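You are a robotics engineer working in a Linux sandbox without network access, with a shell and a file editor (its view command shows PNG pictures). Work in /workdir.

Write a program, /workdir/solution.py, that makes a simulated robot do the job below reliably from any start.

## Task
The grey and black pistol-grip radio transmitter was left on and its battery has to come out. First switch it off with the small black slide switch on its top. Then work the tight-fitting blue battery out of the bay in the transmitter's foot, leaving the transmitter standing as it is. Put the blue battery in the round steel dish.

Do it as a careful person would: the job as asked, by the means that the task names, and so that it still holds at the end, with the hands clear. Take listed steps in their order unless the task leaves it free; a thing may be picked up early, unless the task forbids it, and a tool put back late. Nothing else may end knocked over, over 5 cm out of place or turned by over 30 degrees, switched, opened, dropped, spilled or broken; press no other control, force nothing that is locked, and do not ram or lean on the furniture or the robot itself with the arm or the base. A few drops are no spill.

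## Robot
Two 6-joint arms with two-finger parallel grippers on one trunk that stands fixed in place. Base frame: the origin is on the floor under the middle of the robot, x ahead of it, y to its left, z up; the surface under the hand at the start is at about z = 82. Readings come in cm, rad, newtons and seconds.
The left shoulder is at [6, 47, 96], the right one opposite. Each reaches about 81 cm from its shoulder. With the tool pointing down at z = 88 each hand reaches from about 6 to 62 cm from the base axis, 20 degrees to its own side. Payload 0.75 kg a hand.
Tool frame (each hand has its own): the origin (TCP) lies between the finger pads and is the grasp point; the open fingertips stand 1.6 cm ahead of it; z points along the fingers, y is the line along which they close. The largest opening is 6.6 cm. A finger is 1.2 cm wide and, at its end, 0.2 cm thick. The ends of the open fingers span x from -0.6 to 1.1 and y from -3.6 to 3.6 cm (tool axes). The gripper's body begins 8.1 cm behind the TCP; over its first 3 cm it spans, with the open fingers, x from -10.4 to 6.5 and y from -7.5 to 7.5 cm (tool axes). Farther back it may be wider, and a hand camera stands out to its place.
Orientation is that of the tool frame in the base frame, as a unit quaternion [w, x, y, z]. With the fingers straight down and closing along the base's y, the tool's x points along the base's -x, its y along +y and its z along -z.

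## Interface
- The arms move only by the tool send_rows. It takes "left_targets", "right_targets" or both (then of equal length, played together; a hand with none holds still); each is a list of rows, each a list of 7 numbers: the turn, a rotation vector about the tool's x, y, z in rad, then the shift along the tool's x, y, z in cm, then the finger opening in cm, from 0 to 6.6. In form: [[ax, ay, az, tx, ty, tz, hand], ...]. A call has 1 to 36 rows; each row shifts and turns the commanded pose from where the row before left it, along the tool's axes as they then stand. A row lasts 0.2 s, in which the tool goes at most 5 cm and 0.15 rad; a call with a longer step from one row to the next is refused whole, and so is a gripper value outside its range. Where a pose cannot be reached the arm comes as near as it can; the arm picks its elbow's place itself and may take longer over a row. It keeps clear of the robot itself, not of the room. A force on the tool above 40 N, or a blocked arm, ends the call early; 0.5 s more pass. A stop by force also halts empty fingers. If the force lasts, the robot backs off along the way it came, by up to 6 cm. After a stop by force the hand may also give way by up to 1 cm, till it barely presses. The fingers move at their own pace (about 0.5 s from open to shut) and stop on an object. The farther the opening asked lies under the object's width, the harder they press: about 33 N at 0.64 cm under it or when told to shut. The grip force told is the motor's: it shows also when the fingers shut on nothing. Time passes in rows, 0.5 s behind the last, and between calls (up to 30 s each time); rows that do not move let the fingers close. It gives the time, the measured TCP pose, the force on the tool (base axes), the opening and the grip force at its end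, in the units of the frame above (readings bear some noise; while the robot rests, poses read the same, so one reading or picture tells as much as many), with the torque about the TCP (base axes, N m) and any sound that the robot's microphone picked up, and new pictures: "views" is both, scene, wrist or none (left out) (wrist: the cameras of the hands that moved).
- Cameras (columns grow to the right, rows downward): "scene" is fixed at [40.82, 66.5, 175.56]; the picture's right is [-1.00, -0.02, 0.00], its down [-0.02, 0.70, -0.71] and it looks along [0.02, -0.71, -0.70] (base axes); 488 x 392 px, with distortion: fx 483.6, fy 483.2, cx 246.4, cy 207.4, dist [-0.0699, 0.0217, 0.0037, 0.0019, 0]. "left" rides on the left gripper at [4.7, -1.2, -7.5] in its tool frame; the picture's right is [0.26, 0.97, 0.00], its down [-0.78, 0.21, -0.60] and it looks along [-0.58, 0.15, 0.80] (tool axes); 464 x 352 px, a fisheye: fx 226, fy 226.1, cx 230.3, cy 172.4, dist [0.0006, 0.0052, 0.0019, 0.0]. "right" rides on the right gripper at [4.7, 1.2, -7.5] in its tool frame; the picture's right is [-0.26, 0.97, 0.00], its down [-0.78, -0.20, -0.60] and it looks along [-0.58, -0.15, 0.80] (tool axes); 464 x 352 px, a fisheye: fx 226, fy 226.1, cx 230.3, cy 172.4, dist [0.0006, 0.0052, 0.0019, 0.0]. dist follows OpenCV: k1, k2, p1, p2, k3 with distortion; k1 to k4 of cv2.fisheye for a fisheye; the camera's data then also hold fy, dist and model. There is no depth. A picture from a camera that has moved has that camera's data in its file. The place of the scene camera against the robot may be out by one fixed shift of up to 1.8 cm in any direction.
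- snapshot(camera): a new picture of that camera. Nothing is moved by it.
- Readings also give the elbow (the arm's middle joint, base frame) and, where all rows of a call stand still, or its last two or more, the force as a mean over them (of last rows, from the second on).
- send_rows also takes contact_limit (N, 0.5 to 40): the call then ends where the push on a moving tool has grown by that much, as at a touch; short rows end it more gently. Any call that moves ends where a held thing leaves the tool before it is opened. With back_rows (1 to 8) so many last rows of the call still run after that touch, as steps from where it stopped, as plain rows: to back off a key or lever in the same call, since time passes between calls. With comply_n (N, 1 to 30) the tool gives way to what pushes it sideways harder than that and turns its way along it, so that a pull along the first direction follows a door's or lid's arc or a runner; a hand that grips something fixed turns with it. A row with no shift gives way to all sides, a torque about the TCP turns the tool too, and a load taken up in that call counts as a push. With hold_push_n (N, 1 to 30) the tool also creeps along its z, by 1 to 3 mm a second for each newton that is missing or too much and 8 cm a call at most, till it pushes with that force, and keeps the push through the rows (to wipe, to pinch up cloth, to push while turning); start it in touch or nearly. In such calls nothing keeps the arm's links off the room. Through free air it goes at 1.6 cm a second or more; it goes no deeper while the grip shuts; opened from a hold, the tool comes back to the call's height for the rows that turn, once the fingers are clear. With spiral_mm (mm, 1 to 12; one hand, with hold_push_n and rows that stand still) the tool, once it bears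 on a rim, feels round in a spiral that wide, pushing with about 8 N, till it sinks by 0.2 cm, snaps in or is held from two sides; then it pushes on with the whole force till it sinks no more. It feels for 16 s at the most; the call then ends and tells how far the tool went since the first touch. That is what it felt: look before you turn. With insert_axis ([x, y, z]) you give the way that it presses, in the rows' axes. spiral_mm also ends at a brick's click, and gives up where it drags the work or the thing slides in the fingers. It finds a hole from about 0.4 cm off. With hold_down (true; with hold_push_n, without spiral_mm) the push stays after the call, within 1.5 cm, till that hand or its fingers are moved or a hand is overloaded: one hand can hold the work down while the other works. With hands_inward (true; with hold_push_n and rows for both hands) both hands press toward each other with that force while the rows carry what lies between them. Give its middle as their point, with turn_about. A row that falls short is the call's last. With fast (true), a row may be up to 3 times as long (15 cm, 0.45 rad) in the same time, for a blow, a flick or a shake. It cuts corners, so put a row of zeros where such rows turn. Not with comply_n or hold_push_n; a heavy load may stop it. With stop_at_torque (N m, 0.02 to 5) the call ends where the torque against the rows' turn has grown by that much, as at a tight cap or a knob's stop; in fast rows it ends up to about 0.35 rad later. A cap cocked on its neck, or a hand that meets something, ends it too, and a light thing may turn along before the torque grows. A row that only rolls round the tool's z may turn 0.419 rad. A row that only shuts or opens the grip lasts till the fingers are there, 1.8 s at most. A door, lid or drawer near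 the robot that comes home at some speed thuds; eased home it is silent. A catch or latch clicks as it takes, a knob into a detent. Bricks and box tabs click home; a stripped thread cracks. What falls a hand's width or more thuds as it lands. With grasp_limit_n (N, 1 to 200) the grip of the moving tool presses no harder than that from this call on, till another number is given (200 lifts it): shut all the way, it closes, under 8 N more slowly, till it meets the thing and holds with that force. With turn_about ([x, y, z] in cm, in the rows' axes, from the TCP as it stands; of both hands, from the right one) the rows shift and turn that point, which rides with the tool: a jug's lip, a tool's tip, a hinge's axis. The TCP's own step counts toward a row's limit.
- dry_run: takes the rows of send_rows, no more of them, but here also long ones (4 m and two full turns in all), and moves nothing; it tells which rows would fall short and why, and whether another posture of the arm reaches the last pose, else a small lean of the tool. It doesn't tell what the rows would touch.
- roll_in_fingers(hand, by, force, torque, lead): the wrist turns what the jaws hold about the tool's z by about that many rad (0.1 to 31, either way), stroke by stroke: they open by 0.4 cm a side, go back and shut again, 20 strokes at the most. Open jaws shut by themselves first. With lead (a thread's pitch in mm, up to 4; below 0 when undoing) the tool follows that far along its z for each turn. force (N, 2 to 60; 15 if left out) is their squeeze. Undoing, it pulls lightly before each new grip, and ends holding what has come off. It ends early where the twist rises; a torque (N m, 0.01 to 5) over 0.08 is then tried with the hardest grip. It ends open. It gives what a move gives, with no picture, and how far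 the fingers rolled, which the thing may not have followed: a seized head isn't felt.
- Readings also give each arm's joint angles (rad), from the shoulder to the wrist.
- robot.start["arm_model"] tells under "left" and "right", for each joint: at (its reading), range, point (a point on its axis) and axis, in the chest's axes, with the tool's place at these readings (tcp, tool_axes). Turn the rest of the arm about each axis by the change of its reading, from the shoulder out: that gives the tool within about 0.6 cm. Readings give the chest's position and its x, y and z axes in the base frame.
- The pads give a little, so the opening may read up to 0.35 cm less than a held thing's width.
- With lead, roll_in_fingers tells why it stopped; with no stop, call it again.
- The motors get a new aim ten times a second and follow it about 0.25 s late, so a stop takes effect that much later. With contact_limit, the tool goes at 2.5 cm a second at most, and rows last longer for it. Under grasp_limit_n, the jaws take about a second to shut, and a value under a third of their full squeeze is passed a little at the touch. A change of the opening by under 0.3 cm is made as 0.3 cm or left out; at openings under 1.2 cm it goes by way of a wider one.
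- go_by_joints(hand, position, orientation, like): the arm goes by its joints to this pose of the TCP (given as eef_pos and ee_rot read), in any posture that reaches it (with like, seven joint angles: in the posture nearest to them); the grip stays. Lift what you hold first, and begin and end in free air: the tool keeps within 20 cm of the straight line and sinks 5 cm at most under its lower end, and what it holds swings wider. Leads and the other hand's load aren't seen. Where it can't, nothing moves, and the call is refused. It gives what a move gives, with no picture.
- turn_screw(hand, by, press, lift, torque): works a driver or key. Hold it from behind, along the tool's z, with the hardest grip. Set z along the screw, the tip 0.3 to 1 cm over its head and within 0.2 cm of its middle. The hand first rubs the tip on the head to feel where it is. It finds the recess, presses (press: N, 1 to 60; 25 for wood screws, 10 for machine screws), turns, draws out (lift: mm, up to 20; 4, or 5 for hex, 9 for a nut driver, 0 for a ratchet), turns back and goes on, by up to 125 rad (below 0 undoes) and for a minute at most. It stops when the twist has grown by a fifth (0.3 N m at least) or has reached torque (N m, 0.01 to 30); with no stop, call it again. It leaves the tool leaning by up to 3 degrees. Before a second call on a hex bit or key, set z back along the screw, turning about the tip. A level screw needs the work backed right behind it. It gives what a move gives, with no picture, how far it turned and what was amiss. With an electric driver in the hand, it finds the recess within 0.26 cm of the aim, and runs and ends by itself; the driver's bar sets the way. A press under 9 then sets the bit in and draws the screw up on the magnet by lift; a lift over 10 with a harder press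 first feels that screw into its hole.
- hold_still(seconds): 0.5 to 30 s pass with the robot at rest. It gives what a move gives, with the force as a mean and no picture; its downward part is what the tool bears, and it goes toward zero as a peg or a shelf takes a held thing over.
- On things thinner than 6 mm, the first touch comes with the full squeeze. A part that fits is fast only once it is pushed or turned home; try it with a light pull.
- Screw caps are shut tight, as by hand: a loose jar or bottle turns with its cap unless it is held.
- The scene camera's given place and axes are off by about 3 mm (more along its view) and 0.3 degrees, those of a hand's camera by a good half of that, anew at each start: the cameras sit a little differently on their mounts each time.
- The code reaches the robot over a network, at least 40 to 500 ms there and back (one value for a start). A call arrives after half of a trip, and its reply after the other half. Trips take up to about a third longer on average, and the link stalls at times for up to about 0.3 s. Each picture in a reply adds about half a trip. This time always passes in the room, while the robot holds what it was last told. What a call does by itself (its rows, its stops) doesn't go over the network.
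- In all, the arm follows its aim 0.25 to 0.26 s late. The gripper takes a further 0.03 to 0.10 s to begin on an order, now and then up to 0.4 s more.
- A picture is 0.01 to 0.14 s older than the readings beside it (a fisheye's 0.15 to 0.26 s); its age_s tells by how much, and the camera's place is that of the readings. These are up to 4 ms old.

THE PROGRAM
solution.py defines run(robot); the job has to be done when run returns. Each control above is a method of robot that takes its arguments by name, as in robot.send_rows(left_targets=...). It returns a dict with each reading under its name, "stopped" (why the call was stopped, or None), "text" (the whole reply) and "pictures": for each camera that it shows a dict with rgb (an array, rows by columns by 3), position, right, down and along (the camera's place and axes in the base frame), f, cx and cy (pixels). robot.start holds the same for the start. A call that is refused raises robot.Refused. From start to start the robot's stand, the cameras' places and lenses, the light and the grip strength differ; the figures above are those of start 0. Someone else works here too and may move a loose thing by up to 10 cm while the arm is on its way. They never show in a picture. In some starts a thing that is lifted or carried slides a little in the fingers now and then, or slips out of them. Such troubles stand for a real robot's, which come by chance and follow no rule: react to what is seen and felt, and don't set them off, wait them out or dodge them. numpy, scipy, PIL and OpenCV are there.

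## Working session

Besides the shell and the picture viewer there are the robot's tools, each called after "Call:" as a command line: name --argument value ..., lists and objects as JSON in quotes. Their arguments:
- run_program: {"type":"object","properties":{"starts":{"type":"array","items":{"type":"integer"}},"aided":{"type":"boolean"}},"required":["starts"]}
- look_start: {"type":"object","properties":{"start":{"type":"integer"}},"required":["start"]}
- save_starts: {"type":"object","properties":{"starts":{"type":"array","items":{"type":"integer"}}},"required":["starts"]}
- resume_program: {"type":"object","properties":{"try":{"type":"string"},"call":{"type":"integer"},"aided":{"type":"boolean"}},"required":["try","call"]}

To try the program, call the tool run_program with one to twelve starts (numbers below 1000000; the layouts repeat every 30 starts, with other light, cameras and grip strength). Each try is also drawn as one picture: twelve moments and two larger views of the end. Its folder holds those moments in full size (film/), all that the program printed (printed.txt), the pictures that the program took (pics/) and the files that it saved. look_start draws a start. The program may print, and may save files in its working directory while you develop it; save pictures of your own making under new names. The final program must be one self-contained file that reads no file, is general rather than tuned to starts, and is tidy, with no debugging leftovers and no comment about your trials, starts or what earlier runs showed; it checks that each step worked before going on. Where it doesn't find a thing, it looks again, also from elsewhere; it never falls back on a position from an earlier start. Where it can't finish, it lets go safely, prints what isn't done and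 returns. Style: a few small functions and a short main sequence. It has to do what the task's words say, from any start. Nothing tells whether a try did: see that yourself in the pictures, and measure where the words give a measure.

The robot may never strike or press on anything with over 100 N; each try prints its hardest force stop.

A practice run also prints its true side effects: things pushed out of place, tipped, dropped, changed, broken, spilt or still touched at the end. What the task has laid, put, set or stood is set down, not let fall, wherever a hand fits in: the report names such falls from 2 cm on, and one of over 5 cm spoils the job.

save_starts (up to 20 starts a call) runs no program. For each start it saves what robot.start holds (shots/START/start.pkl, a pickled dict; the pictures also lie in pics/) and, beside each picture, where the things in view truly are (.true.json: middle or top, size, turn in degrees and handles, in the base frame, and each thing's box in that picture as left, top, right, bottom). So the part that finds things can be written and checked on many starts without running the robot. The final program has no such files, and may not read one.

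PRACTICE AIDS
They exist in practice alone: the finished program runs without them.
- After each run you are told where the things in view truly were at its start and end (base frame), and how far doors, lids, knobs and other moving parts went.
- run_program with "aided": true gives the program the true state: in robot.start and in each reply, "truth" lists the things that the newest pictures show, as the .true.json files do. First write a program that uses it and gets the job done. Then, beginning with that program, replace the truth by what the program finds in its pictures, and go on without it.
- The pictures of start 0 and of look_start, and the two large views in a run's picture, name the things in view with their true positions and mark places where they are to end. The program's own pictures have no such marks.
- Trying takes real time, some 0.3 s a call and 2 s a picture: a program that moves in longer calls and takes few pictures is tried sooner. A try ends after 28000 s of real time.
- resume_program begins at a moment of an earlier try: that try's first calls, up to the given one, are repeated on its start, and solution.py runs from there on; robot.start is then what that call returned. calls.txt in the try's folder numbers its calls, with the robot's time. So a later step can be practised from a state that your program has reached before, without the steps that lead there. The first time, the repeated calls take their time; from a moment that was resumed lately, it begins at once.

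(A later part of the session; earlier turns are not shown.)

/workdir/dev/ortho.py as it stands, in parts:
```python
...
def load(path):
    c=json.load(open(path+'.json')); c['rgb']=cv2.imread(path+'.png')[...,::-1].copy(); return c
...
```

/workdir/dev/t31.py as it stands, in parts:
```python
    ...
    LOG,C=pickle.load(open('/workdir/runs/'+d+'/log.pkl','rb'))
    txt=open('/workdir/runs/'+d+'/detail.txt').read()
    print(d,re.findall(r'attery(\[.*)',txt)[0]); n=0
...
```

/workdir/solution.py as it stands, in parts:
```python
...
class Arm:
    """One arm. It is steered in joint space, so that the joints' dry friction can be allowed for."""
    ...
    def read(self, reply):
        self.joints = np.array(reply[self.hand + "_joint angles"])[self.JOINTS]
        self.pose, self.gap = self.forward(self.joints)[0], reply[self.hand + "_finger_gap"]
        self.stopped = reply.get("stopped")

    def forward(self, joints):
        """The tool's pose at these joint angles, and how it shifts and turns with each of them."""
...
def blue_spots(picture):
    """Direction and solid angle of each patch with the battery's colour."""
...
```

View /workdir/dev/c.png

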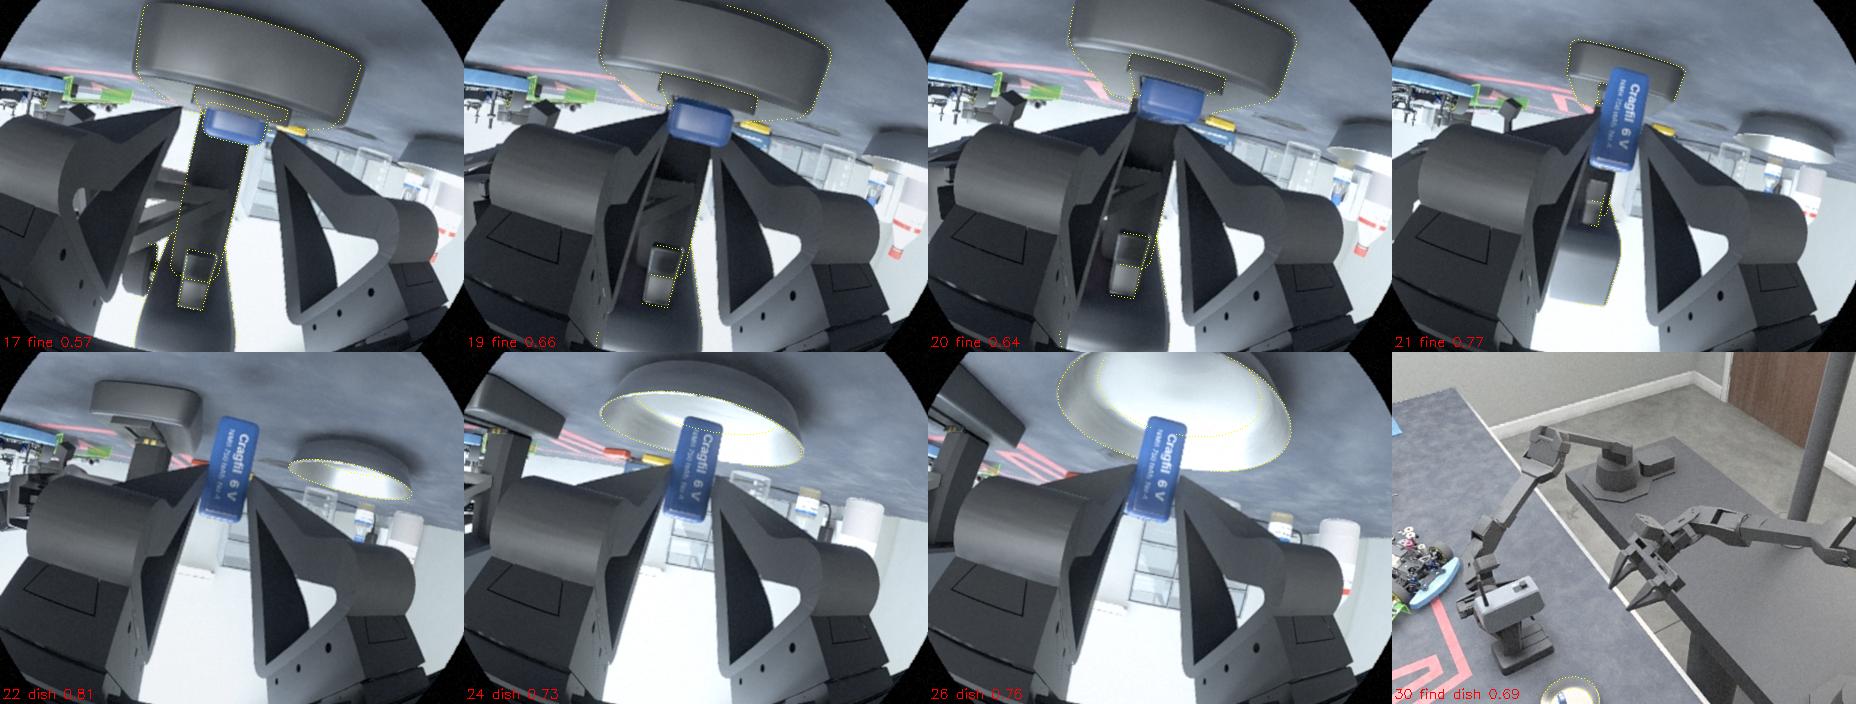

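```bash
cd /workdir && ls shots | head -3; cat > dev/t33.py <<'E'
import sys,pickle,glob,re
exec(open('/workdir/solution.py').read())
class R: pass
r=R(); r.start=pickle.load(open('/workdir/shots/0/start.pkl','rb')); A=Arm(r,'left')
np.set_printoptions(precision=1)
rows=[]
for d in sorted(glob.glob('/workdir/runs/01[1-9]_start*')):
    LOG,C=pickle.load(open(d+'/log.pkl','rb')); T=[];Fm=0
    for n,kw,rp,k in C:
        if n=='send_rows' and 'left_targets' in kw and not rp['stopped'] and rp['left_finger_gap']>4.2:
            q=np.delete(rp['left_joint angles'],2); J=A.forward(q)[1]; J[:3]/=100
            T.append(J.T@np.r_[rp['left_ft_force'],rp['left_torque']]); Fm=max(Fm,norm(rp['left_ft_force']))
    T=np.array(T); rows.append((np.percentile(abs(T[:,1]),90),d[14:],np.percentile(T,5,axis=0)[:3],np.percentile(T,95,axis=0)[:3],Fm))
rows.sort(key=lambda x:-x[0])
for x in rows[:7]+rows[-2:]: print(x[1],x[2],x[3],round(x[4]))
print(len(rows),np.percentile([x[0] for x in rows],[0,25,50,75,100]))
LOG,C=pickle.load(open('/workdir/runs/016_start105/log.pkl','rb'))
for i in (93,94,99,102,107):
    rp=C[i][2];q=np.delete(rp['left_joint angles'],2); J=A.forward(q)[1]; J[:3]/=100
    print(i+1,J.T@np.r_[rp['left_ft_force'],rp['left_torque']])
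M=inv(J.T)[:3]; print('N per Nm',[M[:,j] for j in range(6)]); print('vertical 10N',J.T@[0,0,-10,0,0,0])
E
python3 dev/t33.py
```

```text
0
1
10
012_start24 [ -3.6 -12.1  -8.7] [3.8 2.7 4.9] 35
014_start39 [-4.  -4.6 -4.9] [3.6 4.4 5.3] 32
013_start28 [-4.1 -3.6 -4.3] [4.2 4.2 5.5] 40
012_start21 [-2.6 -3.6 -3. ] [1.8 3.9 3.3] 36
016_start101 [-2.8 -2.8 -2.7] [3.4 4.2 3.2] 26
013_start33 [-4.9 -2.9 -4.1] [3.4 4.4 5.5] 36
012_start25 [-4.3 -2.3 -3.3] [2.8 4.7 4.5] 30
011_start14 [-3.3 -2.4 -2.6] [2.  2.2 3.2] 24
016_start108 [-4.5 -1.8 -3. ] [3.4 3.5 3.9] 30
52 [2.4 3.  3.3 3.5 9.5]
94 [ 4.7  2.5 -1.9 -0.1 -4.5  0.1]
95 [ 3.1  3.4 -0.2  0.4 -3.5  0. ]
100 [ 4.7  0.  -3.9 -1.  -5.1  0.1]
103 [ 4.5  2.5 -3.1 -0.7 -5.8  0.1]
108 [-3.6 -5.6  0.4 -0.   5.1  0.1]
N per Nm [array([-1.5, -0.8, -0. ]), array([ 2.6, -5.1, -1.8]), array([-5.2, 10.3,  0.1]), array([ 1.6, -3.6,  1.1]), array([-0.7, -2.1,  0.4]), array([-3.6,  5.9, -2. ])]
vertical 10N [ 0.   6.8  3.8  1.5 -0.2 -0. ]
```

```bash
cd /workdir && cat > dev/t34.py <<'E'
import sys,pickle,glob,re
exec(open('/workdir/solution.py').read())
out=[];sl=[]
for d in sorted(glob.glob('/workdir/runs/01[0-9]_start*')):
    try: LOG,C=pickle.load(open(d+'/log.pkl','rb'))
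    except: continue
    txt=open(d+'/detail.txt').read(); sk=re.findall(r'skew (-?\d+)',txt)
    held=[(i,c) for i,c in enumerate(C) if c[0]=='send_rows' and 'left_targets' in c[1] and c[1]['left_targets'][0][6]==0 and 1.7<c[2]['left_finger_gap']<2.3]
    if not held: continue
    q0=np.degrees(held[0][1][2]['left_joint angles'][3])
    pk=[norm(c[2]['left_ft_force'][:2])*np.sin(c[2]['left_joint angles'][3]) for i,c in held[:9] if np.degrees(c[2]['left_joint angles'][3])>q0+3 and np.degrees(c[2]['left_joint angles'][3])<75]
    if pk: out.append((round(max(pk),1),d[14:].replace('_start','/'),round(q0),sk[:1]))
    # slide of the battery in the fingers
    k0=held[0][1][3]; dirs=[]
    for tag,pic,m,p,mt in LOG[k0:]:
        if tag in('trouble','down') or len(pic['covers'])<3: break
        sp=[(a,pic['pose'][:3,:3].T@v) for v,a in blue_spots(pic)]
        dirs.append(max(sp,key=lambda s:s[0])[1])
    if dirs: sl.append((round(max(np.degrees(np.arccos(min(1,v@dirs[0]))) for v in dirs),1),d[14:].replace('_start','/'),[round(float(np.degrees(np.arccos(min(1,v@dirs[0])))),1) for v in dirs]))
out.sort(reverse=True); print(len(out),[(float(a),b,c,*e) for a,b,c,e in out[:8]],np.percentile([o[0] for o in out],[10,50,90]))
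print(sorted({(o[2],*o[3]) for o in out if o[2]<50}))
sl.sort(reverse=True); print(len(sl)); [print(s[1],s[2]) for s in sl[:7]]; print(np.median([s[0] for s in sl]))
E
python3 dev/t34.py
```

```text
35 [(25.7, '014/33', 43, '-6'), (25.7, '011/3', 40, '-4'), (25.4, '011/9', 47, '-6'), (25.2, '012/25', 53, '0'), (24.7, '010/2', 54), (24.5, '013/26', 51, '0'), (24.4, '014/32', 54, '0'), (24.3, '016/102', 47, '-4')] [21.74 23.3  25.  ]
[(35,), (36,), (40, '-4'), (41, '-2'), (43, '-2'), (43, '-6'), (44, '-2'), (44, '-4'), (45, '-4'), (46, '-4'), (47, '-4'), (47, '-6'), (49, '0')]
57
011/19 [0.0, 55.6, 55.6, 55.7, 55.1, 54.9, 54.6, 54.8, 54.9, 54.4]
011/14 [0.0, 0.3, 55.4, 54.6, 55.0, 54.9, 54.9, 55.0, 55.5, 55.3]
014/39 [0.0, 0.5, 0.7, 52.1, 51.7]
011/9 [0.0, 0.1, 50.9, 51.0, 51.5, 51.3, 51.1, 51.3, 51.3, 51.4, 51.4, 51.4]
016/108 [0.0, 2.6, 8.1, 4.3, 4.7, 4.7, 4.2, 4.3, 4.3]
011/15 [0.0, 0.4, 3.1, 3.4, 3.3, 4.2, 4.2, 6.4, 5.8, 6.1, 5.7]
016/103 [0.0, 2.3, 3.0, 3.9, 3.9, 3.7, 5.8, 5.3]
3.2
```

```bash
cd /workdir; cat dev/mk.sh; wc -l dev/*.py solution.py; cat dev/p_geo.py dev/p_arm.py
```

```text
cd /workdir; cat dev/p_geo.py dev/p_arm.py dev/p_find.py dev/p_steps.py dev/debug.py dev/hook.py $1 > solution.py; python3 -c "exec(open('solution.py').read())"
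    70 dev/base.py
     8 dev/calls.py
    17 dev/coll.py
    12 dev/crop.py
    56 dev/debug.py
     7 dev/drops.py
    25 dev/e1.py
    19 dev/e2.py
    33 dev/e3.py
    19 dev/e4.py
    62 dev/e5.py
    38 dev/harness.py
    10 dev/hook.py
     7 dev/lst.py
    13 dev/mont.py
    20 dev/ortho.py
   136 dev/p_arm.py
    95 dev/p_find.py
   255 dev/p_geo.py
   358 dev/p_steps.py
     8 dev/pick.py
     9 dev/t1.py
    12 dev/t10.py
    10 dev/t11.py
    15 dev/t12.py
    11 dev/t13.py
    26 dev/t14.py
    17 dev/t15.py
    24 dev/t16.py
    13 dev/t17.py
    25 dev/t18.py
    19 dev/t19.py
    15 dev/t2.py
    20 dev/t20.py
    18 dev/t21.py
    11 dev/t22.py
     9 dev/t23.py
    13 dev/t24.py
    12 dev/t25.py
    13 dev/t26.py
     8 dev/t27.py
    19 dev/t28.py
    14 dev/t29.py
    13 dev/t3.py
    25 dev/t30.py
    16 dev/t31.py
     9 dev/t32.py
    21 dev/t33.py
    22 dev/t34.py
    15 dev/t4.py
    12 dev/t5.py
    35 dev/t6.py
    17 dev/t7.py
    49 dev/t8.py
    23 dev/t9.py
    26 dev/tour2.py
   109 dev/vis.py
   910 solution.py
  2903 total
"""Switch the radio transmitter off, take its battery out and lay it in the steel dish.

Lengths are in cm and poses are 4 x 4 matrices. Things are found by fitting the outline
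of a simple model to the edges in a picture. Each hand is steered by its own camera,
because the arms' readings are centimetres and degrees off.
"""
import itertools

import cv2
import numpy as np
from numpy.linalg import inv, norm
from scipy.spatial import ConvexHull
from scipy.spatial.transform import Rotation

TABLE_Z = 82.0


class Failed(Exception):
    """A step could not be done."""


# ---------------------------------------------------------------- geometry

def unit(v):
    return v / norm(v, axis=-1, keepdims=True)


def frame(position=(0, 0, 0), turn=(0, 0, 0)):
    """The pose with this position and rotation vector."""
    pose = np.eye(4)
    pose[:3, :3], pose[:3, 3] = Rotation.from_rotvec(turn).as_matrix(), position
    return pose


def turn_of(pose):
    return Rotation.from_matrix(pose[:3, :3]).as_rotvec()


def apply(pose, points):
    return np.asarray(points) @ pose[:3, :3].T + pose[:3, 3]


def tool(position, heading, dip, roll=0):
    """A tool pose from degrees: compass heading, dip below level, roll (0: camera underneath)."""
    return frame(position, Rotation.from_euler("ZYZ", [heading, 90 + dip, roll], degrees=True).as_rotvec())


def project(picture, points):
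    """Pixels of points that are given in the camera's own axes."""
    x, y, z = np.moveaxis(points, -1, 0)
    k = picture["dist"]
    if picture["model"] == "fisheye":
        side = np.hypot(x, y) + 1e-9
        angle = np.arctan2(side, z)
        scale = angle * np.polyval([*k[::-1], 1], angle ** 2) / side
        u, v = x * scale, y * scale
    else:
        x, y = x / z, y / z
        r2 = x * x + y * y
        scale = np.polyval([k[4], k[1], k[0], 1], r2)
        u = x * scale + 2 * k[2] * x * y + k[3] * (r2 + 2 * x * x)
        v = y * scale + 2 * k[3] * x * y + k[2] * (r2 + 2 * y * y)
    return np.stack([picture["f"] * u + picture["cx"], picture["fy"] * v + picture["cy"]], -1)


def sight(picture, pixel):
    """The direction, in the base frame, in which a pixel looks."""
    direction = np.array([0.0, 0.0, 1.0])
    for _ in range(30):
        miss = (pixel - project(picture, direction)) / picture["f"]
        direction = unit(direction + 0.7 * np.append(miss, 0))
    return picture["pose"][:3, :3] @ direction


def camera_pose(picture):
    pose = frame(picture["position"])
    axes = np.c_[picture["right"], picture["down"], picture["along"]]
    pose[:3, :3] = Rotation.from_matrix(axes).as_matrix()
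    return pose


# ---------------------------------------------------------------- models, as convex parts

def slab(x0, x1, y, z, corner=0.01):
    """A level rectangle with round corners, symmetric in y."""
    arc = np.linspace(0, np.pi / 2, 4 if corner < 3 else 10)
    return [(x + sx * corner * (np.cos(a) - 1), sy * (y + corner * (np.sin(a) - 1)), z)
            for x, sx in ((x0, -1), (x1, 1)) for sy in (-1, 1) for a in arc]


def prism(profile, y0, y1):
    return [(x, y, z) for x, z in profile for y in (y0, y1)]


def circle(a, b, radius, count=20):
    return [(a + radius * np.cos(t), b + radius * np.sin(t)) for t in np.arange(count) * 2 * np.pi / count]


def fingers(gap, sections):
    """The two fingers from cross-sections (x, thickness, z) in the tool frame."""
    return {f"finger{side}": [(x, side * (gap / 2 + y), z) for x, thick, z in sections for y in (0, thick)]
            for side in (1, -1)}


FINGER_ENDS = [(-.07, .11, 1.6), (.91, .11, 1.6), (-.75, 2.0, -2), (1.7, 1.43, -2)]
FINGER_BULK = [(-.3, .4, 1.8), (1.1, .4, 1.8), (-1.2, 3.2, -3), (2.1, 3.2, -3), (-1.8, 4.2, -6.5), (2.8, 4.2, -6.5)]
HAND_BULK = [(x, y, z) for x in (-10.4, -8, -5, -2, .5, 3, 6.5) for y in (-7.5, -5, -2.5, 0, 2.5, 5, 7.5)
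             for z in (-9.6 if x < -6 else -8.1, -12, -15) if abs(y) < 3 or -3 < x < 4]

WORKPLACE = frame((45, 0, TABLE_Z))

# The transmitter's frame: on the table under the battery's middle, x toward the grip, z up.
BODY = {
    "foot": slab(-3.22, 9.09, 4.18, 0, 1) + slab(-2.92, 8.79, 3.88, 2.15, 1) + slab(-2.59, 8.46, 3.55, 2.6, .67),
    "bay": slab(-3, 3, 1.45, 2.6) + slab(-3, 3, 1.45, 2.9),
    "grip": [(x, side * y, z) for x0, x1, z in ((3.09, 7.26, 2.6), (1.95, 5.86, 12.68)) for side in (1, -1)
             for x, y in ((x0, 1.07), (x0 + .74, 1.59), (x1 - .74, 1.59), (x1, 1.07))],
    "head": prism([(-3.53, 13.57), (-2.15, 12.68), (7.83, 12.68), (9.3, 14.02), (8.95, 18.88), (8.65, 19.18),
                   (-2.55, 19.18), (-2.85, 18.88)], -2.17, 2.17)
    + prism([(-3.26, 13.68), (-2.04, 12.95), (7.72, 12.95), (9.03, 14.13), (8.68, 18.91), (-2.58, 18.91)], -2.44, 2.44),
    "wheel": prism(circle(5.88, 16.02, 2.45), -5.15, -3.45),
    "aerial": [(x, y, z) for z, r in ((19.18, .43), (26.2, .31)) for x, y in circle(7.33, .81, r, 10)],
    "plate": slab(-1.46, 1.51, .77, 19.18) + slab(-1.46, 1.51, .77, 19.24),
    "display": prism([(x, z) for x in (-2.48, 2.23) for z in (15.67, 18.04)], -2.49, -2.44),
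    "trigger": prism([(-.82, 12.68), (-.26, 12.68), (-.82, 10.69), (-.26, 10.69)], -.64, .64),
    "trigger end": prism([(-1.3, 9.08), (-.74, 9.08), (-.82, 10.69), (-.26, 10.69)], -.64, .64),
}
TRANSMITTER = BODY | {"battery": slab(-2.6, 2.6, 1.05, 2.9, .37) + slab(-2.6, 2.6, 1.05, 3.63, .37)
                      + slab(-2.49, 2.49, .94, 3.89, .26) + slab(-2.23, 2.23, .68, 4.0)}
CELL = [point for inset, z in ((0, .33), (.11, .59), (.37, .7)) for side in (1, -1)
        for point in slab(inset - 2.6, 2.6 - inset, 1.05 - inset, side * z, .38 - inset)]
LYING = [{"battery": apply(frame((0, 0, z), (roll, 0, 0)), CELL)} for z, roll in ((.7, 0), (1.05, np.pi / 2))]
LEANING = [{"battery": apply(frame((.5 * side, 0, 2), (0, -.66 * side, 0)), CELL)} for side in (1, -1)]
BAY_HEIGHT = 3.4
DISH = {name: [(x, y, z + dz) for dz in (0, -.05) for x, y in circle(0, 0, radius, 40)]
        for name, radius, z in (("opening", 5.78, 2.5), ("floor", 4.4, .45))}


# ---------------------------------------------------------------- fitting a model to a picture

def is_hidden(solid, points):
    """Which points a convex solid hides from a camera at the origin."""
    faces = ConvexHull(solid).equations
    closing = points @ faces[:, :3].T
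    with np.errstate(all="ignore"):
        cut = -faces[:, 3] / closing
    enter, leave = np.where(closing < 0, cut, 0).max(1), np.where(closing > 0, cut, 9).min(1)
    return (enter < leave) & (enter < 1 - 0.15 / norm(points, axis=1))


def in_view(picture, points):
    """Which points (camera axes) lie within the picture and not behind the robot's own fingers."""
    pixels = project(picture, points)
    seen = ((pixels > 4) & (pixels < np.array(picture["rgb"].shape[1::-1]) - 5)).all(1) & (points[:, 2] > 0)
    if picture["model"] == "fisheye":
        seen &= norm(pixels - [picture["cx"], picture["cy"]], axis=1) < 235
    for solid in picture["covers"]:
        seen &= ~is_hidden(solid, points)
    return seen


def outline(picture, model, pose):
    """Visible points of the parts' outlines, 3 pixels apart, with outward normals and part names (camera axes).

    Parts hide each other; but where a model has an opening, its other parts are seen only through that.
    """
    solids = {name: apply(inv(picture["pose"]) @ pose, part) for name, part in model.items()}
    points, normals, names = [], [], []
    for name, solid in solids.items():
        ahead = unit(solid.mean(0))
        across = unit(np.cross(ahead, [.8, .5, .1]))
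        flat = solid @ np.c_[across, np.cross(ahead, across)] / np.maximum(solid @ ahead, .01)[:, None]
        first = solid[ConvexHull(flat).vertices]
        second = np.roll(first, -1, 0)
        lengths = norm(unit(second) - unit(first), axis=1) * picture["f"]
        at = np.interp(np.arange(1.5, lengths.sum(), 3), np.r_[0, lengths.cumsum()], np.arange(len(first) + 1))
        edge, share = at.astype(int), (at % 1)[:, None]
        points += list(first[edge] * (1 - share) + second[edge] * share)
        normals += list(unit(np.cross(second[edge], first[edge])))
        names += [name] * len(at)
    points, normals, names = np.reshape(points, (-1, 3)), np.reshape(normals, (-1, 3)), np.array(names)
    seen = in_view(picture, points)
    for name, solid in solids.items():
        seen &= (names == name) | (is_hidden(solid, points) == (name == "opening"))
    return points[seen], normals[seen], names[seen]


def edges(picture, model, pose, pivot, reach):
    """Edge strength across the outline, in half-pixel steps, and how a small move shifts the outline."""
    points, normals, names = outline(picture, model, pose)
    if len(points) < 10:
        return np.zeros((2, 4 * reach + 1)), np.zeros((2, 6)), np.array(["", ""])
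    pixels = project(picture, points)
    along = unit(project(picture, points + .01 * np.cross(normals, unit(points))) - pixels)
    across = along[:, ::-1] * [1, -1]
    gain = ((project(picture, points + .01 * normals) - pixels) * across).sum(1, keepdims=True) / .01
    line = pixels[:, None] + np.arange(-reach - 1, reach + 1.1, .5)[:, None] * across[:, None]
    image = cv2.GaussianBlur(picture["rgb"].astype(np.float32), (0, 0), .6)
    colour = sum(cv2.remap(image, (line + step * along[:, None]).astype(np.float32), None, cv2.INTER_LINEAR,
                           borderMode=cv2.BORDER_REPLICATE) for step in (-2, 0, 2))
    level = cv2.GaussianBlur(colour, (0, 1), 10, borderType=cv2.BORDER_REPLICATE)[:, 2:-2].mean(2, keepdims=True)
    change = (colour[:, 4:] - colour[:, :-4]) / (level + 60)
    blue_ends = .7 * np.maximum((change[..., 0] - change[..., 2]) * np.sign(gain), 0)
    strength = np.where((names == "battery")[:, None], blue_ends, norm(change, axis=2)) ** 2
    points, normals = apply(picture["pose"], points), normals @ picture["pose"][:3, :3].T
    return strength / (strength + .15 ** 2), np.c_[np.cross(points - pivot, normals), normals] * gain, names


def nearest_edges(strength, width):
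    """For each outline point, the offset (pixels) and the weight of the best edge near it."""
    offsets = (np.arange(strength.shape[1]) - strength.shape[1] // 2)[1:-1] / 2
    before, here, after = strength[:, :-2], strength[:, 1:-1], strength[:, 2:]
    weight = ((here >= before) & (here > after)) * here * np.exp(-.5 * (offsets / width) ** 2)
    exact = offsets + np.clip(.25 * (before - after) / np.minimum(before - 2 * here + after, -1e-6), -.5, .5)
    peak = np.arange(len(weight)), weight.argmax(1)
    return exact[peak], weight[peak]


def part_matches(picture, model, pose):
    """For each part, how well (0 to 1) each point of its outline lies on an edge."""
    strength, _, names = edges(picture, model, pose, pose[:3, 3], 3)
    weight = nearest_edges(strength, 1.1)[1]
    return {name: weight[names == name] for name in model}


def fit(picture, model, guess, spread, pivot=None):
    """Move a model from its guessed pose on to the picture's edges; gives the match (0 to 1) and the pose.

    spread is how far off the guess may be: three turns about the pivot and three shifts.
    """
    pivot = guess[:3, 3] if pivot is None else pivot
    spread, change, random = np.array(spread), np.zeros(6), np.random.default_rng(0)

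    def pose():
        return frame(pivot + change[3:], change[:3]) @ frame(-pivot) @ guess

    for reach, share, blurs in ((40, 1, (5, 4, 3, 2.5, 2, 1.5, 1)), (20, .2, (3, 2, 1.5, 1))):
        strength, slope, names = edges(picture, model, pose(), pivot + change[3:], reach)
        weight = np.where(names == "battery", 3, 1)
        mean, scatter = np.zeros(6), np.diag(spread ** 2) * share
        for blur in blurs:
            soft = cv2.GaussianBlur(cv2.dilate(strength, np.ones((1, int(4 * blur) - 1))), (0, 1), blur)
            soft[:, [0, -1]] = soft.mean(1, keepdims=True)
            tries = random.multivariate_normal(mean, scatter, 2000)
            column = np.clip((tries @ slope.T + reach) * 2 + .5, 0, 4 * reach).astype(int)
            score = soft[np.arange(len(soft)), column] @ weight / weight.sum()
            kept = tries[np.argsort(.002 * (((tries + change) / spread) ** 2).sum(1) - score)[:60]]
            mean, scatter = kept.mean(0), np.cov(kept.T) * 1.5
        change += mean
    for width in (3, 2, 1.5, 1.2, 1.2):
        strength, slope, _ = edges(picture, model, pose(), pivot + change[3:], 6)
        offset, weight = nearest_edges(strength, width)
        pull = slope.T * weight / 4
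        change += np.linalg.solve(pull @ slope + np.diag(spread ** -2), pull @ offset - change / spread ** 2)
    return weight.mean(), pose()


# ---------------------------------------------------------------- an arm with its camera

class Arm:
    """One arm. It is steered in joint space, so that the joints' dry friction can be allowed for."""

    JOINTS = [0, 1, 3, 4, 5, 6]
    DEAD_BAND = np.radians([.2, 1.8, .5, .55, .35, .4])
    WRIST = np.array([1, 0, 0, 1, 1, 1])

    def __init__(self, robot, hand):
        self.robot, self.hand, self.opening, self.picture = robot, hand, 6.6, None
        start, model = robot.start, robot.start["arm_model"][hand]
        self.zero, self.limits, points, axes = (np.array(model[key])[self.JOINTS]
                                                for key in ("at", "range", "point", "axis"))
        self.points, self.axes = points + start["chest position"], unit(axes)
        self.tool = frame(np.add(model["tcp"], start["chest position"]),
                          Rotation.from_matrix(np.transpose(model["tool_axes"])).as_rotvec())
        self.read(start)
        self.aim, self.side, self.home = self.joints, np.zeros(6), self.pose
        self.mount = self.measure_mount(start)

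    def measure_mount(self, start):
        """The camera's pose on the tool, corrected by where it sees the fingertips."""
        picture = start["pictures"][self.hand]
        turn = Rotation.from_quat(np.roll(start[self.hand + "_ee_rot"], -1)).as_rotvec()
        mount = inv(frame(start[self.hand + "_eef_pos"], turn)) @ camera_pose(picture)
        stumps = fingers(6.2, [(x, 4, z) for x in (-1.5, 2.5) for z in (-1.7, -2.5)])
        picture = dict(picture, pose=mount, covers=[apply(inv(mount), part) for part in stumps.values()])
        match, found = fit(picture, fingers(6.6, FINGER_ENDS), frame(), [1e-4] * 3 + [.25] * 3)
        return inv(found) @ mount if match > .45 else mount

    def read(self, reply):
        self.joints = np.array(reply[self.hand + "_joint angles"])[self.JOINTS]
        self.pose, self.gap = self.forward(self.joints)[0], reply[self.hand + "_finger_gap"]
        self.stopped = reply.get("stopped")

    def forward(self, joints):
        """The tool's pose at these joint angles, and how it shifts and turns with each of them."""
        links = [np.eye(4)]
        for point, axis, angle in zip(self.points, self.axes, joints - self.zero):
            links.append(links[-1] @ frame(point, axis * angle) @ frame(-point))
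        pose = links[-1] @ self.tool
        axes = np.array([link[:3, :3] @ axis for link, axis in zip(links, self.axes)])
        points = np.array([apply(link, point) for link, point in zip(links, self.points)])
        return pose, np.c_[np.cross(axes, pose[:3, 3] - points), axes].T

    def solve(self, goal, joints, free=1, turn_weight=20):
        """The joint angles for a pose, sought from the given ones, and by how much they miss it."""
        weight = np.repeat([1, turn_weight], 3)
        low, high = np.minimum(self.limits[:, 0], joints), np.maximum(self.limits[:, 1], joints)
        for _ in range(60):
            pose, slope = self.forward(joints)
            miss = np.r_[goal[:3, 3] - pose[:3, 3], turn_of(goal @ inv(pose))] * weight
            slope = slope * weight[:, None] * free
            step = np.linalg.solve(slope.T @ slope + .4 * np.eye(6), slope.T @ miss)
            if abs(step).max() < 1e-5:
                break
            joints = np.clip(joints + step * min(1, .3 / abs(step).max()), low, high)
        return joints, norm(miss)

    def posture(self, goal):
        """Like solve, but from anywhere: the nearest posture that has the wrist bent forward."""
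        seeds = [np.r_[self.zero[:3], forearm, 1, roll] for forearm in (0, 1.5, -1.5) for roll in (0, 2, -2)]
        found = [self.solve(goal, seed) for seed in [self.joints] + seeds]
        return min(found, key=lambda f: 10 * f[1] + 10 * (f[0][4] < 0) + abs(f[0] - self.joints).sum())

    def command(self, control, aim, **arguments):
        """Give the robot an order that ends at the joint angles aim; a stop that was not asked for is a failure."""
        try:
            self.read(control(**arguments))
        except self.robot.Refused as refusal:
            raise Failed(f"a move was refused ({refusal})")
        self.aim = self.joints if self.stopped else aim
        if self.stopped and "contact_limit" not in arguments:
            raise Failed(f"a move was stopped ({self.stopped})")

    def travel(self, goal):
        """A long move through free air."""
        joints = self.posture(goal)[0]
        pose = self.forward(joints)[0]
        turn = np.roll(Rotation.from_matrix(pose[:3, :3]).as_quat(), 1)
        self.side = np.where(abs(joints - self.aim) > self.DEAD_BAND, np.sign(joints - self.aim), self.side)
        self.command(self.robot.go_by_joints, joints, hand=self.hand, position=pose[:3, 3].tolist(),
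                     orientation=turn.tolist(), like=np.insert(joints, 2, 0).tolist())

    def send(self, aims, **options):
        poses = [self.forward(aim)[0] for aim in [self.aim, *aims]]
        steps = [inv(before) @ after for before, after in zip(poses, poses[1:])]
        rows = [np.r_[turn_of(step), step[:3, 3], self.opening].tolist() for step in steps]
        self.command(self.robot.send_rows, aims[-1], **{self.hand + "_targets": rows}, **options)

    def move(self, goal, pace=1.0, free=1, turn_weight=20, **options):
        """A straight move, pace cm a row. A joint that turns back is first taken across its dead band."""
        way = inv(self.pose) @ goal
        count = min(int(max(norm(way[:3, 3]) / pace, norm(turn_of(way)) / .06)) + 1, 36)
        joints, aims = self.joints, [self.aim]
        for share in np.arange(1, count + 1) / count:
            after = self.solve(self.pose @ frame(way[:3, 3] * share, turn_of(way) * share), joints, free, turn_weight)[0]
            side = np.where(abs(after - joints) > .002 / count, np.sign(after - joints), self.side)
            aims.append(aims[-1] + after - joints + self.DEAD_BAND * (side - self.side) / 2)
            joints, self.side = after, side
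        self.send(aims[1:], **options)

    def reach(self, goal, within=.15, **options):
        """Move, then trim what is left with the joints that stick least."""
        self.move(goal, **options)
        for _ in range(5):
            lag = (self.forward(self.aim)[0] - self.pose)[:3, 3]
            if lag[2] < -1.2 or norm(lag[:2]) > 1.6:
                raise Failed("the hand has met something")
            miss = norm(goal[:3, 3] - self.pose[:3, 3])
            if miss < within:
                break
            self.move(goal) if miss > .7 else self.move(goal, free=self.WRIST, turn_weight=4)

    def grip(self, opening, force=200):
        self.opening = opening
        self.send([self.aim] * 3, grasp_limit_n=force)
        return self.gap

    def is_holding(self):
        """Whether the fingers are shut on something of the battery's height, width or length."""
        return self.opening == 0 and any(-.45 < self.gap - size < .3 for size in (1.4, 2.1, 5.2))

    def look(self):
        """A picture by the hand's camera, with the camera's pose and the fingers that cover part of it."""
        self.read(self.robot.hold_still(seconds=.5))
        picture = self.robot.snapshot(camera=self.hand)["pictures"][self.hand]
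        covers = list(fingers(self.gap - .2, FINGER_BULK).values())
        if self.is_holding():
            covers.append(prism([(-.5, -2), (3, -2), (3, 0), (2, 3.9), (-.5, 3.9)], -self.gap / 2, self.gap / 2))
        covers = [apply(inv(self.mount), part) for part in covers]
        self.picture = dict(picture, pose=self.pose @ self.mount, covers=covers)
        return self.picture
```

```bash
cd /workdir; cat dev/p_steps.py
```

```text
def upright(pose):
    return frame(pose[:3, 3], (0, 0, np.arctan2(pose[1, 0], pose[0, 0])))


def on_table(pose):
    return frame((0, 0, TABLE_Z - pose[2, 3])) @ upright(pose)


def views(arm):
    """Pictures of the table: the scene camera's, then also the hand's from one lookout after another."""
    side = 1 if arm.hand == "left" else -1
    yield scene_picture(arm.robot)
    for x, y, z, heading in ((28, 25, 116, -25), (28, 8, 116, 0), (32, 35, 114, -35)):
        arm.travel(tool((x, side * y, z), side * heading, 68))
        yield scene_picture(arm.robot)
        yield arm.look()


def find(arm, search, name):
    for picture in views(arm):
        match, pose = search(picture)
        note("find " + name, picture, None, pose, match)
        if match > .58:
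            return on_table(pose)
    raise Failed(f"the {name} is not to be seen")


def aimed_at_blue(picture, guess, middle):
    """The guess, swung about the camera so that the battery's middle lies on each blue patch near it."""
    eye = picture["pose"][:3, 3]
    expected = unit(apply(guess, middle) - eye)
    return [frame(eye, np.cross(expected, direction)) @ frame(-eye) @ guess
            for direction, _ in blue_spots(picture) if direction @ expected > .95][:4]


def see_transmitter(arm, guess, model=TRANSMITTER, rough=False):
    """Where the hand's camera sees the transmitter, which is expected near guess."""
    picture = arm.look()
    found = [fit(picture, model, guess, [.07] * 3 + [1.2] * 3 if rough else [.025] * 3 + [.4] * 3, arm.pose[:3, 3])]
    if "battery" in model and (rough or found[0][0] < .5):
        for aimed in aimed_at_blue(picture, guess, (0, 0, BAY_HEIGHT)):
            pivot = apply(aimed, (0, 0, BAY_HEIGHT))
            for roll in (0, -.1, .1):
                rolled = frame(pivot, roll * unit(pivot - picture["pose"][:3, 3])) @ frame(-pivot) @ aimed
                found.append(fit(picture, model, rolled, [.06] * 3 + [.8] * 3, pivot))
    match, pose = best(found)
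    note("rough" if rough else "fine", picture, model, pose, match, arm, guess)
    if match < (.55 if rough else .45) or norm((pose - guess)[:3, 3]) > (8 if rough else 2.5):
        raise Failed("the transmitter is not where it was expected")
    return pose


def see_battery(arm, guess, rough=False):
    """Where the hand's camera sees the loose battery, which is expected near guess."""
    picture = arm.look()
    turns, spread = ((0, -.5, .5), 1) if rough else ((0,), .5)
    match, pose = best(fit(picture, model, upright(start) @ frame(turn=(0, 0, turn)), [.04, .04, .15] + [spread] * 3)
                       for model in LYING + LEANING for turn in turns
                       for start in [guess, *aimed_at_blue(picture, guess, np.mean(model["battery"], 0))])
    note("loose", picture, LYING[0], pose, match, arm, guess)
    if match < .35 or norm((pose - guess)[:3, 3]) > (5 if rough else 2):
        raise Failed("the battery is not where it was expected")
    return pose


def see_dish(arm, guess):
    """Where the hand's camera sees the dish; the hand rises and draws back if it does not show."""
    for up, back in ((2.5, 1), (1, 5), (3, 2), (0, 0)):
        match, pose = search_dish(arm.look(), guess, 13)
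        note("dish", arm.picture, DISH, pose, match, arm, guess)
        if match > .5:
            return pose
        arm.move(frame((0, 0, up)) @ arm.pose @ frame((0, 0, -back)))
    raise Failed("the dish is not to be seen")


# ---------------------------------------------------------------- moves

def close_in(arm, see, seen, goal, offsets):
    """Bring the tool to a goal in a seen thing's frame by way of the offsets, looking after every move."""
    for offset in offsets:
        target, allowed = frame(offset) @ goal, max(.35, .2 * norm(offset))
        for _ in range(4):
            arm.reach(seen @ target, within=allowed / 2.5)
            seen = see(arm, seen)
            miss = norm(((inv(seen) @ arm.pose)[:3, 3] - target[:3, 3]) * [1, 1, 2])
            if miss < allowed:
                break
        say("  at", rel(arm, seen, target))
        if miss > 2.5 * allowed:
            raise Failed("the hand does not get there")
    return seen


def let_go(arm):
    """Set down what the fingers carry, open them and draw the hand back."""
    if arm.is_holding():
        arm.move(frame((0, 0, -.5)) @ arm.pose)
        arm.move(frame((0, 0, -14)) @ arm.pose, pace=.4, contact_limit=12)
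    arm.grip(np.clip(arm.gap + 2.4, 4.4, 6.6))
    arm.move(arm.pose @ frame((0, 0, -9)), pace=1.5)
    arm.grip(6.6)


def go_home(arm):
    if arm.opening == 0:
        let_go(arm)
    if arm.pose[2, 3] < TABLE_Z + 20:
        arm.move(frame((0, 0, 10)) @ arm.pose @ frame((0, 0, -5)), pace=2)
    arm.travel(arm.home)


def retry(step, arm, *arguments):
    """Do a step; if it goes wrong, draw the hand back and begin it anew."""
    for _ in range(7):
        try:
            return step(arm, *arguments)
        except Failed as trouble:
            print(f"{step.__name__}: {trouble}")
            truth(arm.robot, "trouble")
            let_go(arm)
    raise Failed(f"{step.__name__} failed again and again")


# ---------------------------------------------------------------- the steps

# Tool poses in the transmitter's frame.
HOLD = tool((4.45, -.7, 8.5), 90, 13, -7)
PINCH = tool((-1.05, 1.19, 19.66), -90, 25, 202)
FRONT_CLEAR = tool((-16, 14, 22), 0, 30)
CARRY_HEIGHT = 6.6


def hold_transmitter(arm):
    """Take the transmitter by its grip, below the trigger and the wheel; gives its pose."""
    place = find(arm, search_transmitter, "transmitter")
    arm.travel(place @ tool((-4, -24, 20), 75, 25))
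    match, newer = search_transmitter(scene_picture(arm.robot))
    place = on_table(newer) if match > .65 else place
    arm.travel(place @ tool((3, -13, 13), 90, 20))
    seen = see_transmitter(arm, place, rough=True)
    close_in(arm, see_transmitter, seen, HOLD, [(0, -7, 2), (0, -4, .5), (0, 0, 0)])
    if not 3.4 < arm.grip(0, force=25) < 4.7:
        raise Failed("the grip is not between the fingers")
    return place


def switch_off(arm, place):
    """Pinch the knob toward the head's front face, which puts no net force on the transmitter."""
    arm.travel(place @ tool((-6, 22, 24), -65, 25))
    arm.travel(place @ tool((-2, 12, 26), -85, 25, 195))
    seen = see_transmitter(arm, place, rough=True)
    seen = close_in(arm, see_transmitter, seen, PINCH, [(0, 5, 4), (0, 1, 2.2), (0, 0, .8), (0, 0, 0)])
    arm.grip(0, force=12)
    say("  pinch gap", arm.gap, "click" in _CALLS[-1][2]["text"])
    arm.grip(6.6)
    arm.reach(seen @ frame((0, 1, 2.5)) @ PINCH, within=.5)
    seen = see_transmitter(arm, seen)
    say("  knob", round(knob_position(arm.picture, seen), 1))
    if knob_position(arm.picture, seen) > -.35:
        raise Failed("the switch is not off")
    arm.move(seen @ frame((0, 8, 6)) @ PINCH, pace=2)
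    arm.travel(place @ tool((-6, 16, 26), -70, 25, 180))


def bay_grasp(arm, seen):
    """The grasp above the bay's walls, turned just so far that the shoulder keeps off its limit."""
    for skew in range(0, -11, -2):
        grasp = tool((-.7, 0, 4.65), skew, 25)
        if arm.solve(seen @ grasp, arm.joints)[0][1] < arm.limits[1, 1] - .1:
            break
    say("  skew", skew)
    return grasp


def pull_battery(arm, seen):
    """Grip the battery, ease it up out of the bay and draw it out under the trigger; gives the transmitter's pose."""
    grasp = bay_grasp(arm, seen)
    arm.grip(4.4)
    seen = close_in(arm, see_transmitter, seen, grasp, [(-7, 0, 3), (-3, 0, 1.5), (0, 0, .6), (0, 0, 0)])
    arm.grip(0)
    say("  take gap", arm.gap)
    for _ in range(8):
        if not arm.is_holding():
            raise Failed("the battery is not between the fingers")
        arm.move(frame(seen[:3, 2] * .6) @ arm.pose, pace=.3)
        seen = see_transmitter(arm, seen, BODY)
        say("  lift", rel(arm, seen, grasp), arm.gap)
        if (inv(seen) @ arm.pose)[2, 3] > grasp[2, 3] + .9:
            break
    else:
        raise Failed("the battery does not come out")
    hook(arm, seen, 0)
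    arm.move(seen @ frame((-3.5, 0, 1.6)) @ grasp)
    arm.reach(seen @ tool((-8, 0, CARRY_HEIGHT), 0, 30), within=.5)
    seen = see_transmitter(arm, seen, BODY)
    hook(arm, seen, 1)
    arm.reach(seen @ tool((-8, 7, CARRY_HEIGHT), 0, 30), within=.6)
    hook(arm, seen, 2)
    return seen


def drag_clear(arm, seen, spot):
    """Draw a battery that leans on the front of the foot away from it, and lay it on the table."""
    grasp = tool((-5.3, apply(inv(seen), spot)[1], 3.9), 0, 30)
    seen = close_in(arm, see_transmitter, seen, grasp, [(-3, 0, 2), (0, 0, 0)])
    arm.grip(0, force=12)
    say("  drag gap", arm.gap)
    arm.move(seen @ frame((-4, 0, .3)) @ grasp)
    let_go(arm)
    truth(arm.robot, "dragged")


def find_fallen(arm, place):
    """The poses of the dish and of a battery that has slipped; no battery if that is in the dish."""
    for picture in views(arm):
        match, dish = search_dish(picture)
        note("find dish", picture, DISH, dish, match)
        if match > .58 and battery_is_in(picture, dish):
            return dish, None
        if match > .58:
            match, battery = search_battery(picture, place @ frame((-4, 8, 0)))
            note("battery", picture, LYING[0], battery, match)
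            if match > .35:
                return on_table(dish), on_table(battery)
    raise Failed("the battery is not to be seen")


def clearance(pose, opening, obstacles):
    """About how far the hand at this pose keeps from convex obstacles."""
    sections = [*np.linspace(FINGER_ENDS[:2], FINGER_ENDS[2:], 5).reshape(-1, 3), *FINGER_BULK[2:]]
    points = apply(pose, np.vstack([*fingers(opening, sections).values(), HAND_BULK]))
    hulls = [ConvexHull(solid).equations for solid in obstacles]
    return min((points @ faces[:, :3].T + faces[:, 3]).max(1).min() for faces in hulls)


def loose_grasp(arm, battery, obstacles):
    """A grasp and opening for a loose battery: well in reach, clear of the obstacles and with the battery in sight."""
    options, corners = [], apply(battery, LYING[0]["battery"])
    for skew, opening, cost in ((0, 4.4, 0), (-25, 6.2, .4), (25, 6.2, .4), (90, 6.6, 1)):
        for heading, dip in itertools.product((skew, skew + 180), (39, 50, 65, 80)):
            grasp = tool((0, 0, 2.2), heading, dip)
            room, eye = clearance(battery @ grasp, opening, obstacles), (battery @ grasp @ arm.mount)[:3, 3]
            hidden = np.any([is_hidden(solid - eye, corners - eye) for solid in obstacles], axis=0).mean()
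            if room > -.3:
                options.append((cost + abs(dip - 46) / 100 - min(room, 2) + 4 * hidden, grasp, opening))
    for _, grasp, opening in sorted(options, key=lambda option: option[0]):
        joints, miss = arm.posture(battery @ grasp)
        if miss < .1 and joints[4] > .35 and abs(joints[:, None] - arm.limits).min() > .07:
            say("  grasp", np.degrees(Rotation.from_matrix((battery @ grasp)[:3, :3]).as_euler("ZYZ")).round(), opening, round(clearance(battery @ grasp, opening, obstacles), 1), np.degrees(joints).round())
            return grasp, opening
    raise Failed("the battery is out of reach")


def go_before_battery(arm, battery, obstacles):
    """Open the fingers before a loose battery; gives its pose as the hand sees it, and the grasp."""
    for _ in range(3):
        grasp, opening = loose_grasp(arm, battery, obstacles)
        for back, up in ((12, 12), (9, 3)):
            arm.travel(battery @ frame((0, 0, up)) @ grasp @ frame((0, 0, -back)))
        seen = see_battery(arm, battery, rough=True)
        turn = turn_of(inv(battery) @ seen)[2]
        if abs(turn) < .22:
            break
        battery = battery @ frame(turn=(0, 0, turn))
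    arm.grip(opening)
    return seen, grasp


def pick_up(arm, place, dish, battery):
    """Take the battery from the table and bring it before the dish."""
    bowl = [(x, y, z) for radius, z in ((4.6, 0), (5.8, 2.5)) for x, y in circle(0, 0, radius)]
    seen, grasp = go_before_battery(arm, battery, [apply(dish, bowl)] + [apply(place, part) for part in BODY.values()])
    back, up = -grasp[:3, 2], np.array([0, 0, 1])
    close_in(arm, see_battery, seen, grasp, [5 * back + 2 * up, 2 * back + up, .7 * up, 0 * up])
    truth(arm.robot, "pick")
    arm.grip(0)
    say("  pick gap", arm.gap)
    if not arm.is_holding():
        raise Failed("the battery is not between the fingers")
    arm.move(frame(3 * up) @ arm.pose)
    arm.move(frame(4 * up) @ arm.pose @ frame((0, 0, -2)))
    arm.move(over_dish(arm, dish, 8, 10, 55))
    arm.move(over_dish(arm, dish, 8, 7.5, 30))


def over_dish(arm, dish, back, height, dip):
    """A tool pose short of the dish's middle, headed so that the wrist stays bent."""
    x, y, _ = dish[:3, 3] - arm.points[0]
    heading = np.arctan2(y, x) + np.radians(33) - np.arctan2(dish[1, 0], dish[0, 0])
    return dish @ frame(turn=(0, 0, heading)) @ tool((-back, 0, height), 0, dip)


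def carry_to_dish(arm, dish, back, dip):
    """Carry the battery low over the table in short stretches, looking at the dish after each; gives its pose."""
    for _ in range(8):
        if not arm.is_holding():
            raise Failed("the battery has slipped out")
        goal = over_dish(arm, dish, back, CARRY_HEIGHT, dip)
        way = (goal - arm.pose)[:3, 3]
        arm.reach(frame(-way * max(0, 1 - 6 / norm(way))) @ goal, within=.4)
        before, dish = dish, see_dish(arm, dish)
        if norm(way) < 6 and norm((dish - before)[:3, 3]) < 1:
            return dish
    raise Failed("the hand does not get to the dish")


def put_in_dish(arm, dish):
    dish = carry_to_dish(arm, see_dish(arm, dish), 4.5, 30)
    dish = carry_to_dish(arm, dish, 1.5, 39)
    arm.reach(over_dish(arm, dish, .6, 4.6, 39), within=.3)
    arm.move(over_dish(arm, dish, .6, 2.7, 39), pace=.4)
    truth(arm.robot, "down")
    say("  gap", arm.gap)
    arm.grip(min(arm.gap + 1.8, 6.6))
    arm.move(over_dish(arm, dish, 2, 7, 39))
    arm.move(over_dish(arm, dish, 5, 10, 39))
    arm.grip(6.6)
    dish = see_dish(arm, dish)
    if not battery_is_in(arm.picture, dish):
        raise Failed("the battery does not lie in the dish")


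def move_battery(arm, place):
    """Take the battery from its bay, or from where it has fallen, and lay it in the dish."""
    arm.travel(place @ FRONT_CLEAR)
    dish = find(arm, search_dish, "dish")
    arm.travel(place @ tool((-12, 0, 11), 0, 28))
    seen = see_transmitter(arm, place, rough=True)
    if battery_places(arm.picture, seen, BAY_HEIGHT, 3.5):
        put_in_dish(arm, pull_battery(arm, seen) @ inv(place) @ dish)
        return
    for spot in battery_places(arm.picture, seen @ frame((-6, 0, 0)), BAY_HEIGHT, 2.8)[:1]:
        drag_clear(arm, seen, spot)
    arm.travel(place @ FRONT_CLEAR)
    dish, battery = find_fallen(arm, place)
    if battery is not None:
        pick_up(arm, place, dish, battery)
        put_in_dish(arm, dish)


def run(robot):
    left, right = Arm(robot, "left"), Arm(robot, "right")
    undone = "the transmitter is not switched off and the battery is still in it"
    try:
        place = retry(hold_transmitter, right)
        retry(switch_off, left, place)
        undone = "the battery is not in the dish"
        retry(move_battery, left, place)
    except Failed as trouble:
        print(f"Not done: {undone} ({trouble}).")
    for arm in (left, right):
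        try:
            go_home(arm)
        except Failed as trouble:
            print(f"The {arm.hand} hand is not back in its place: {trouble}.")
```

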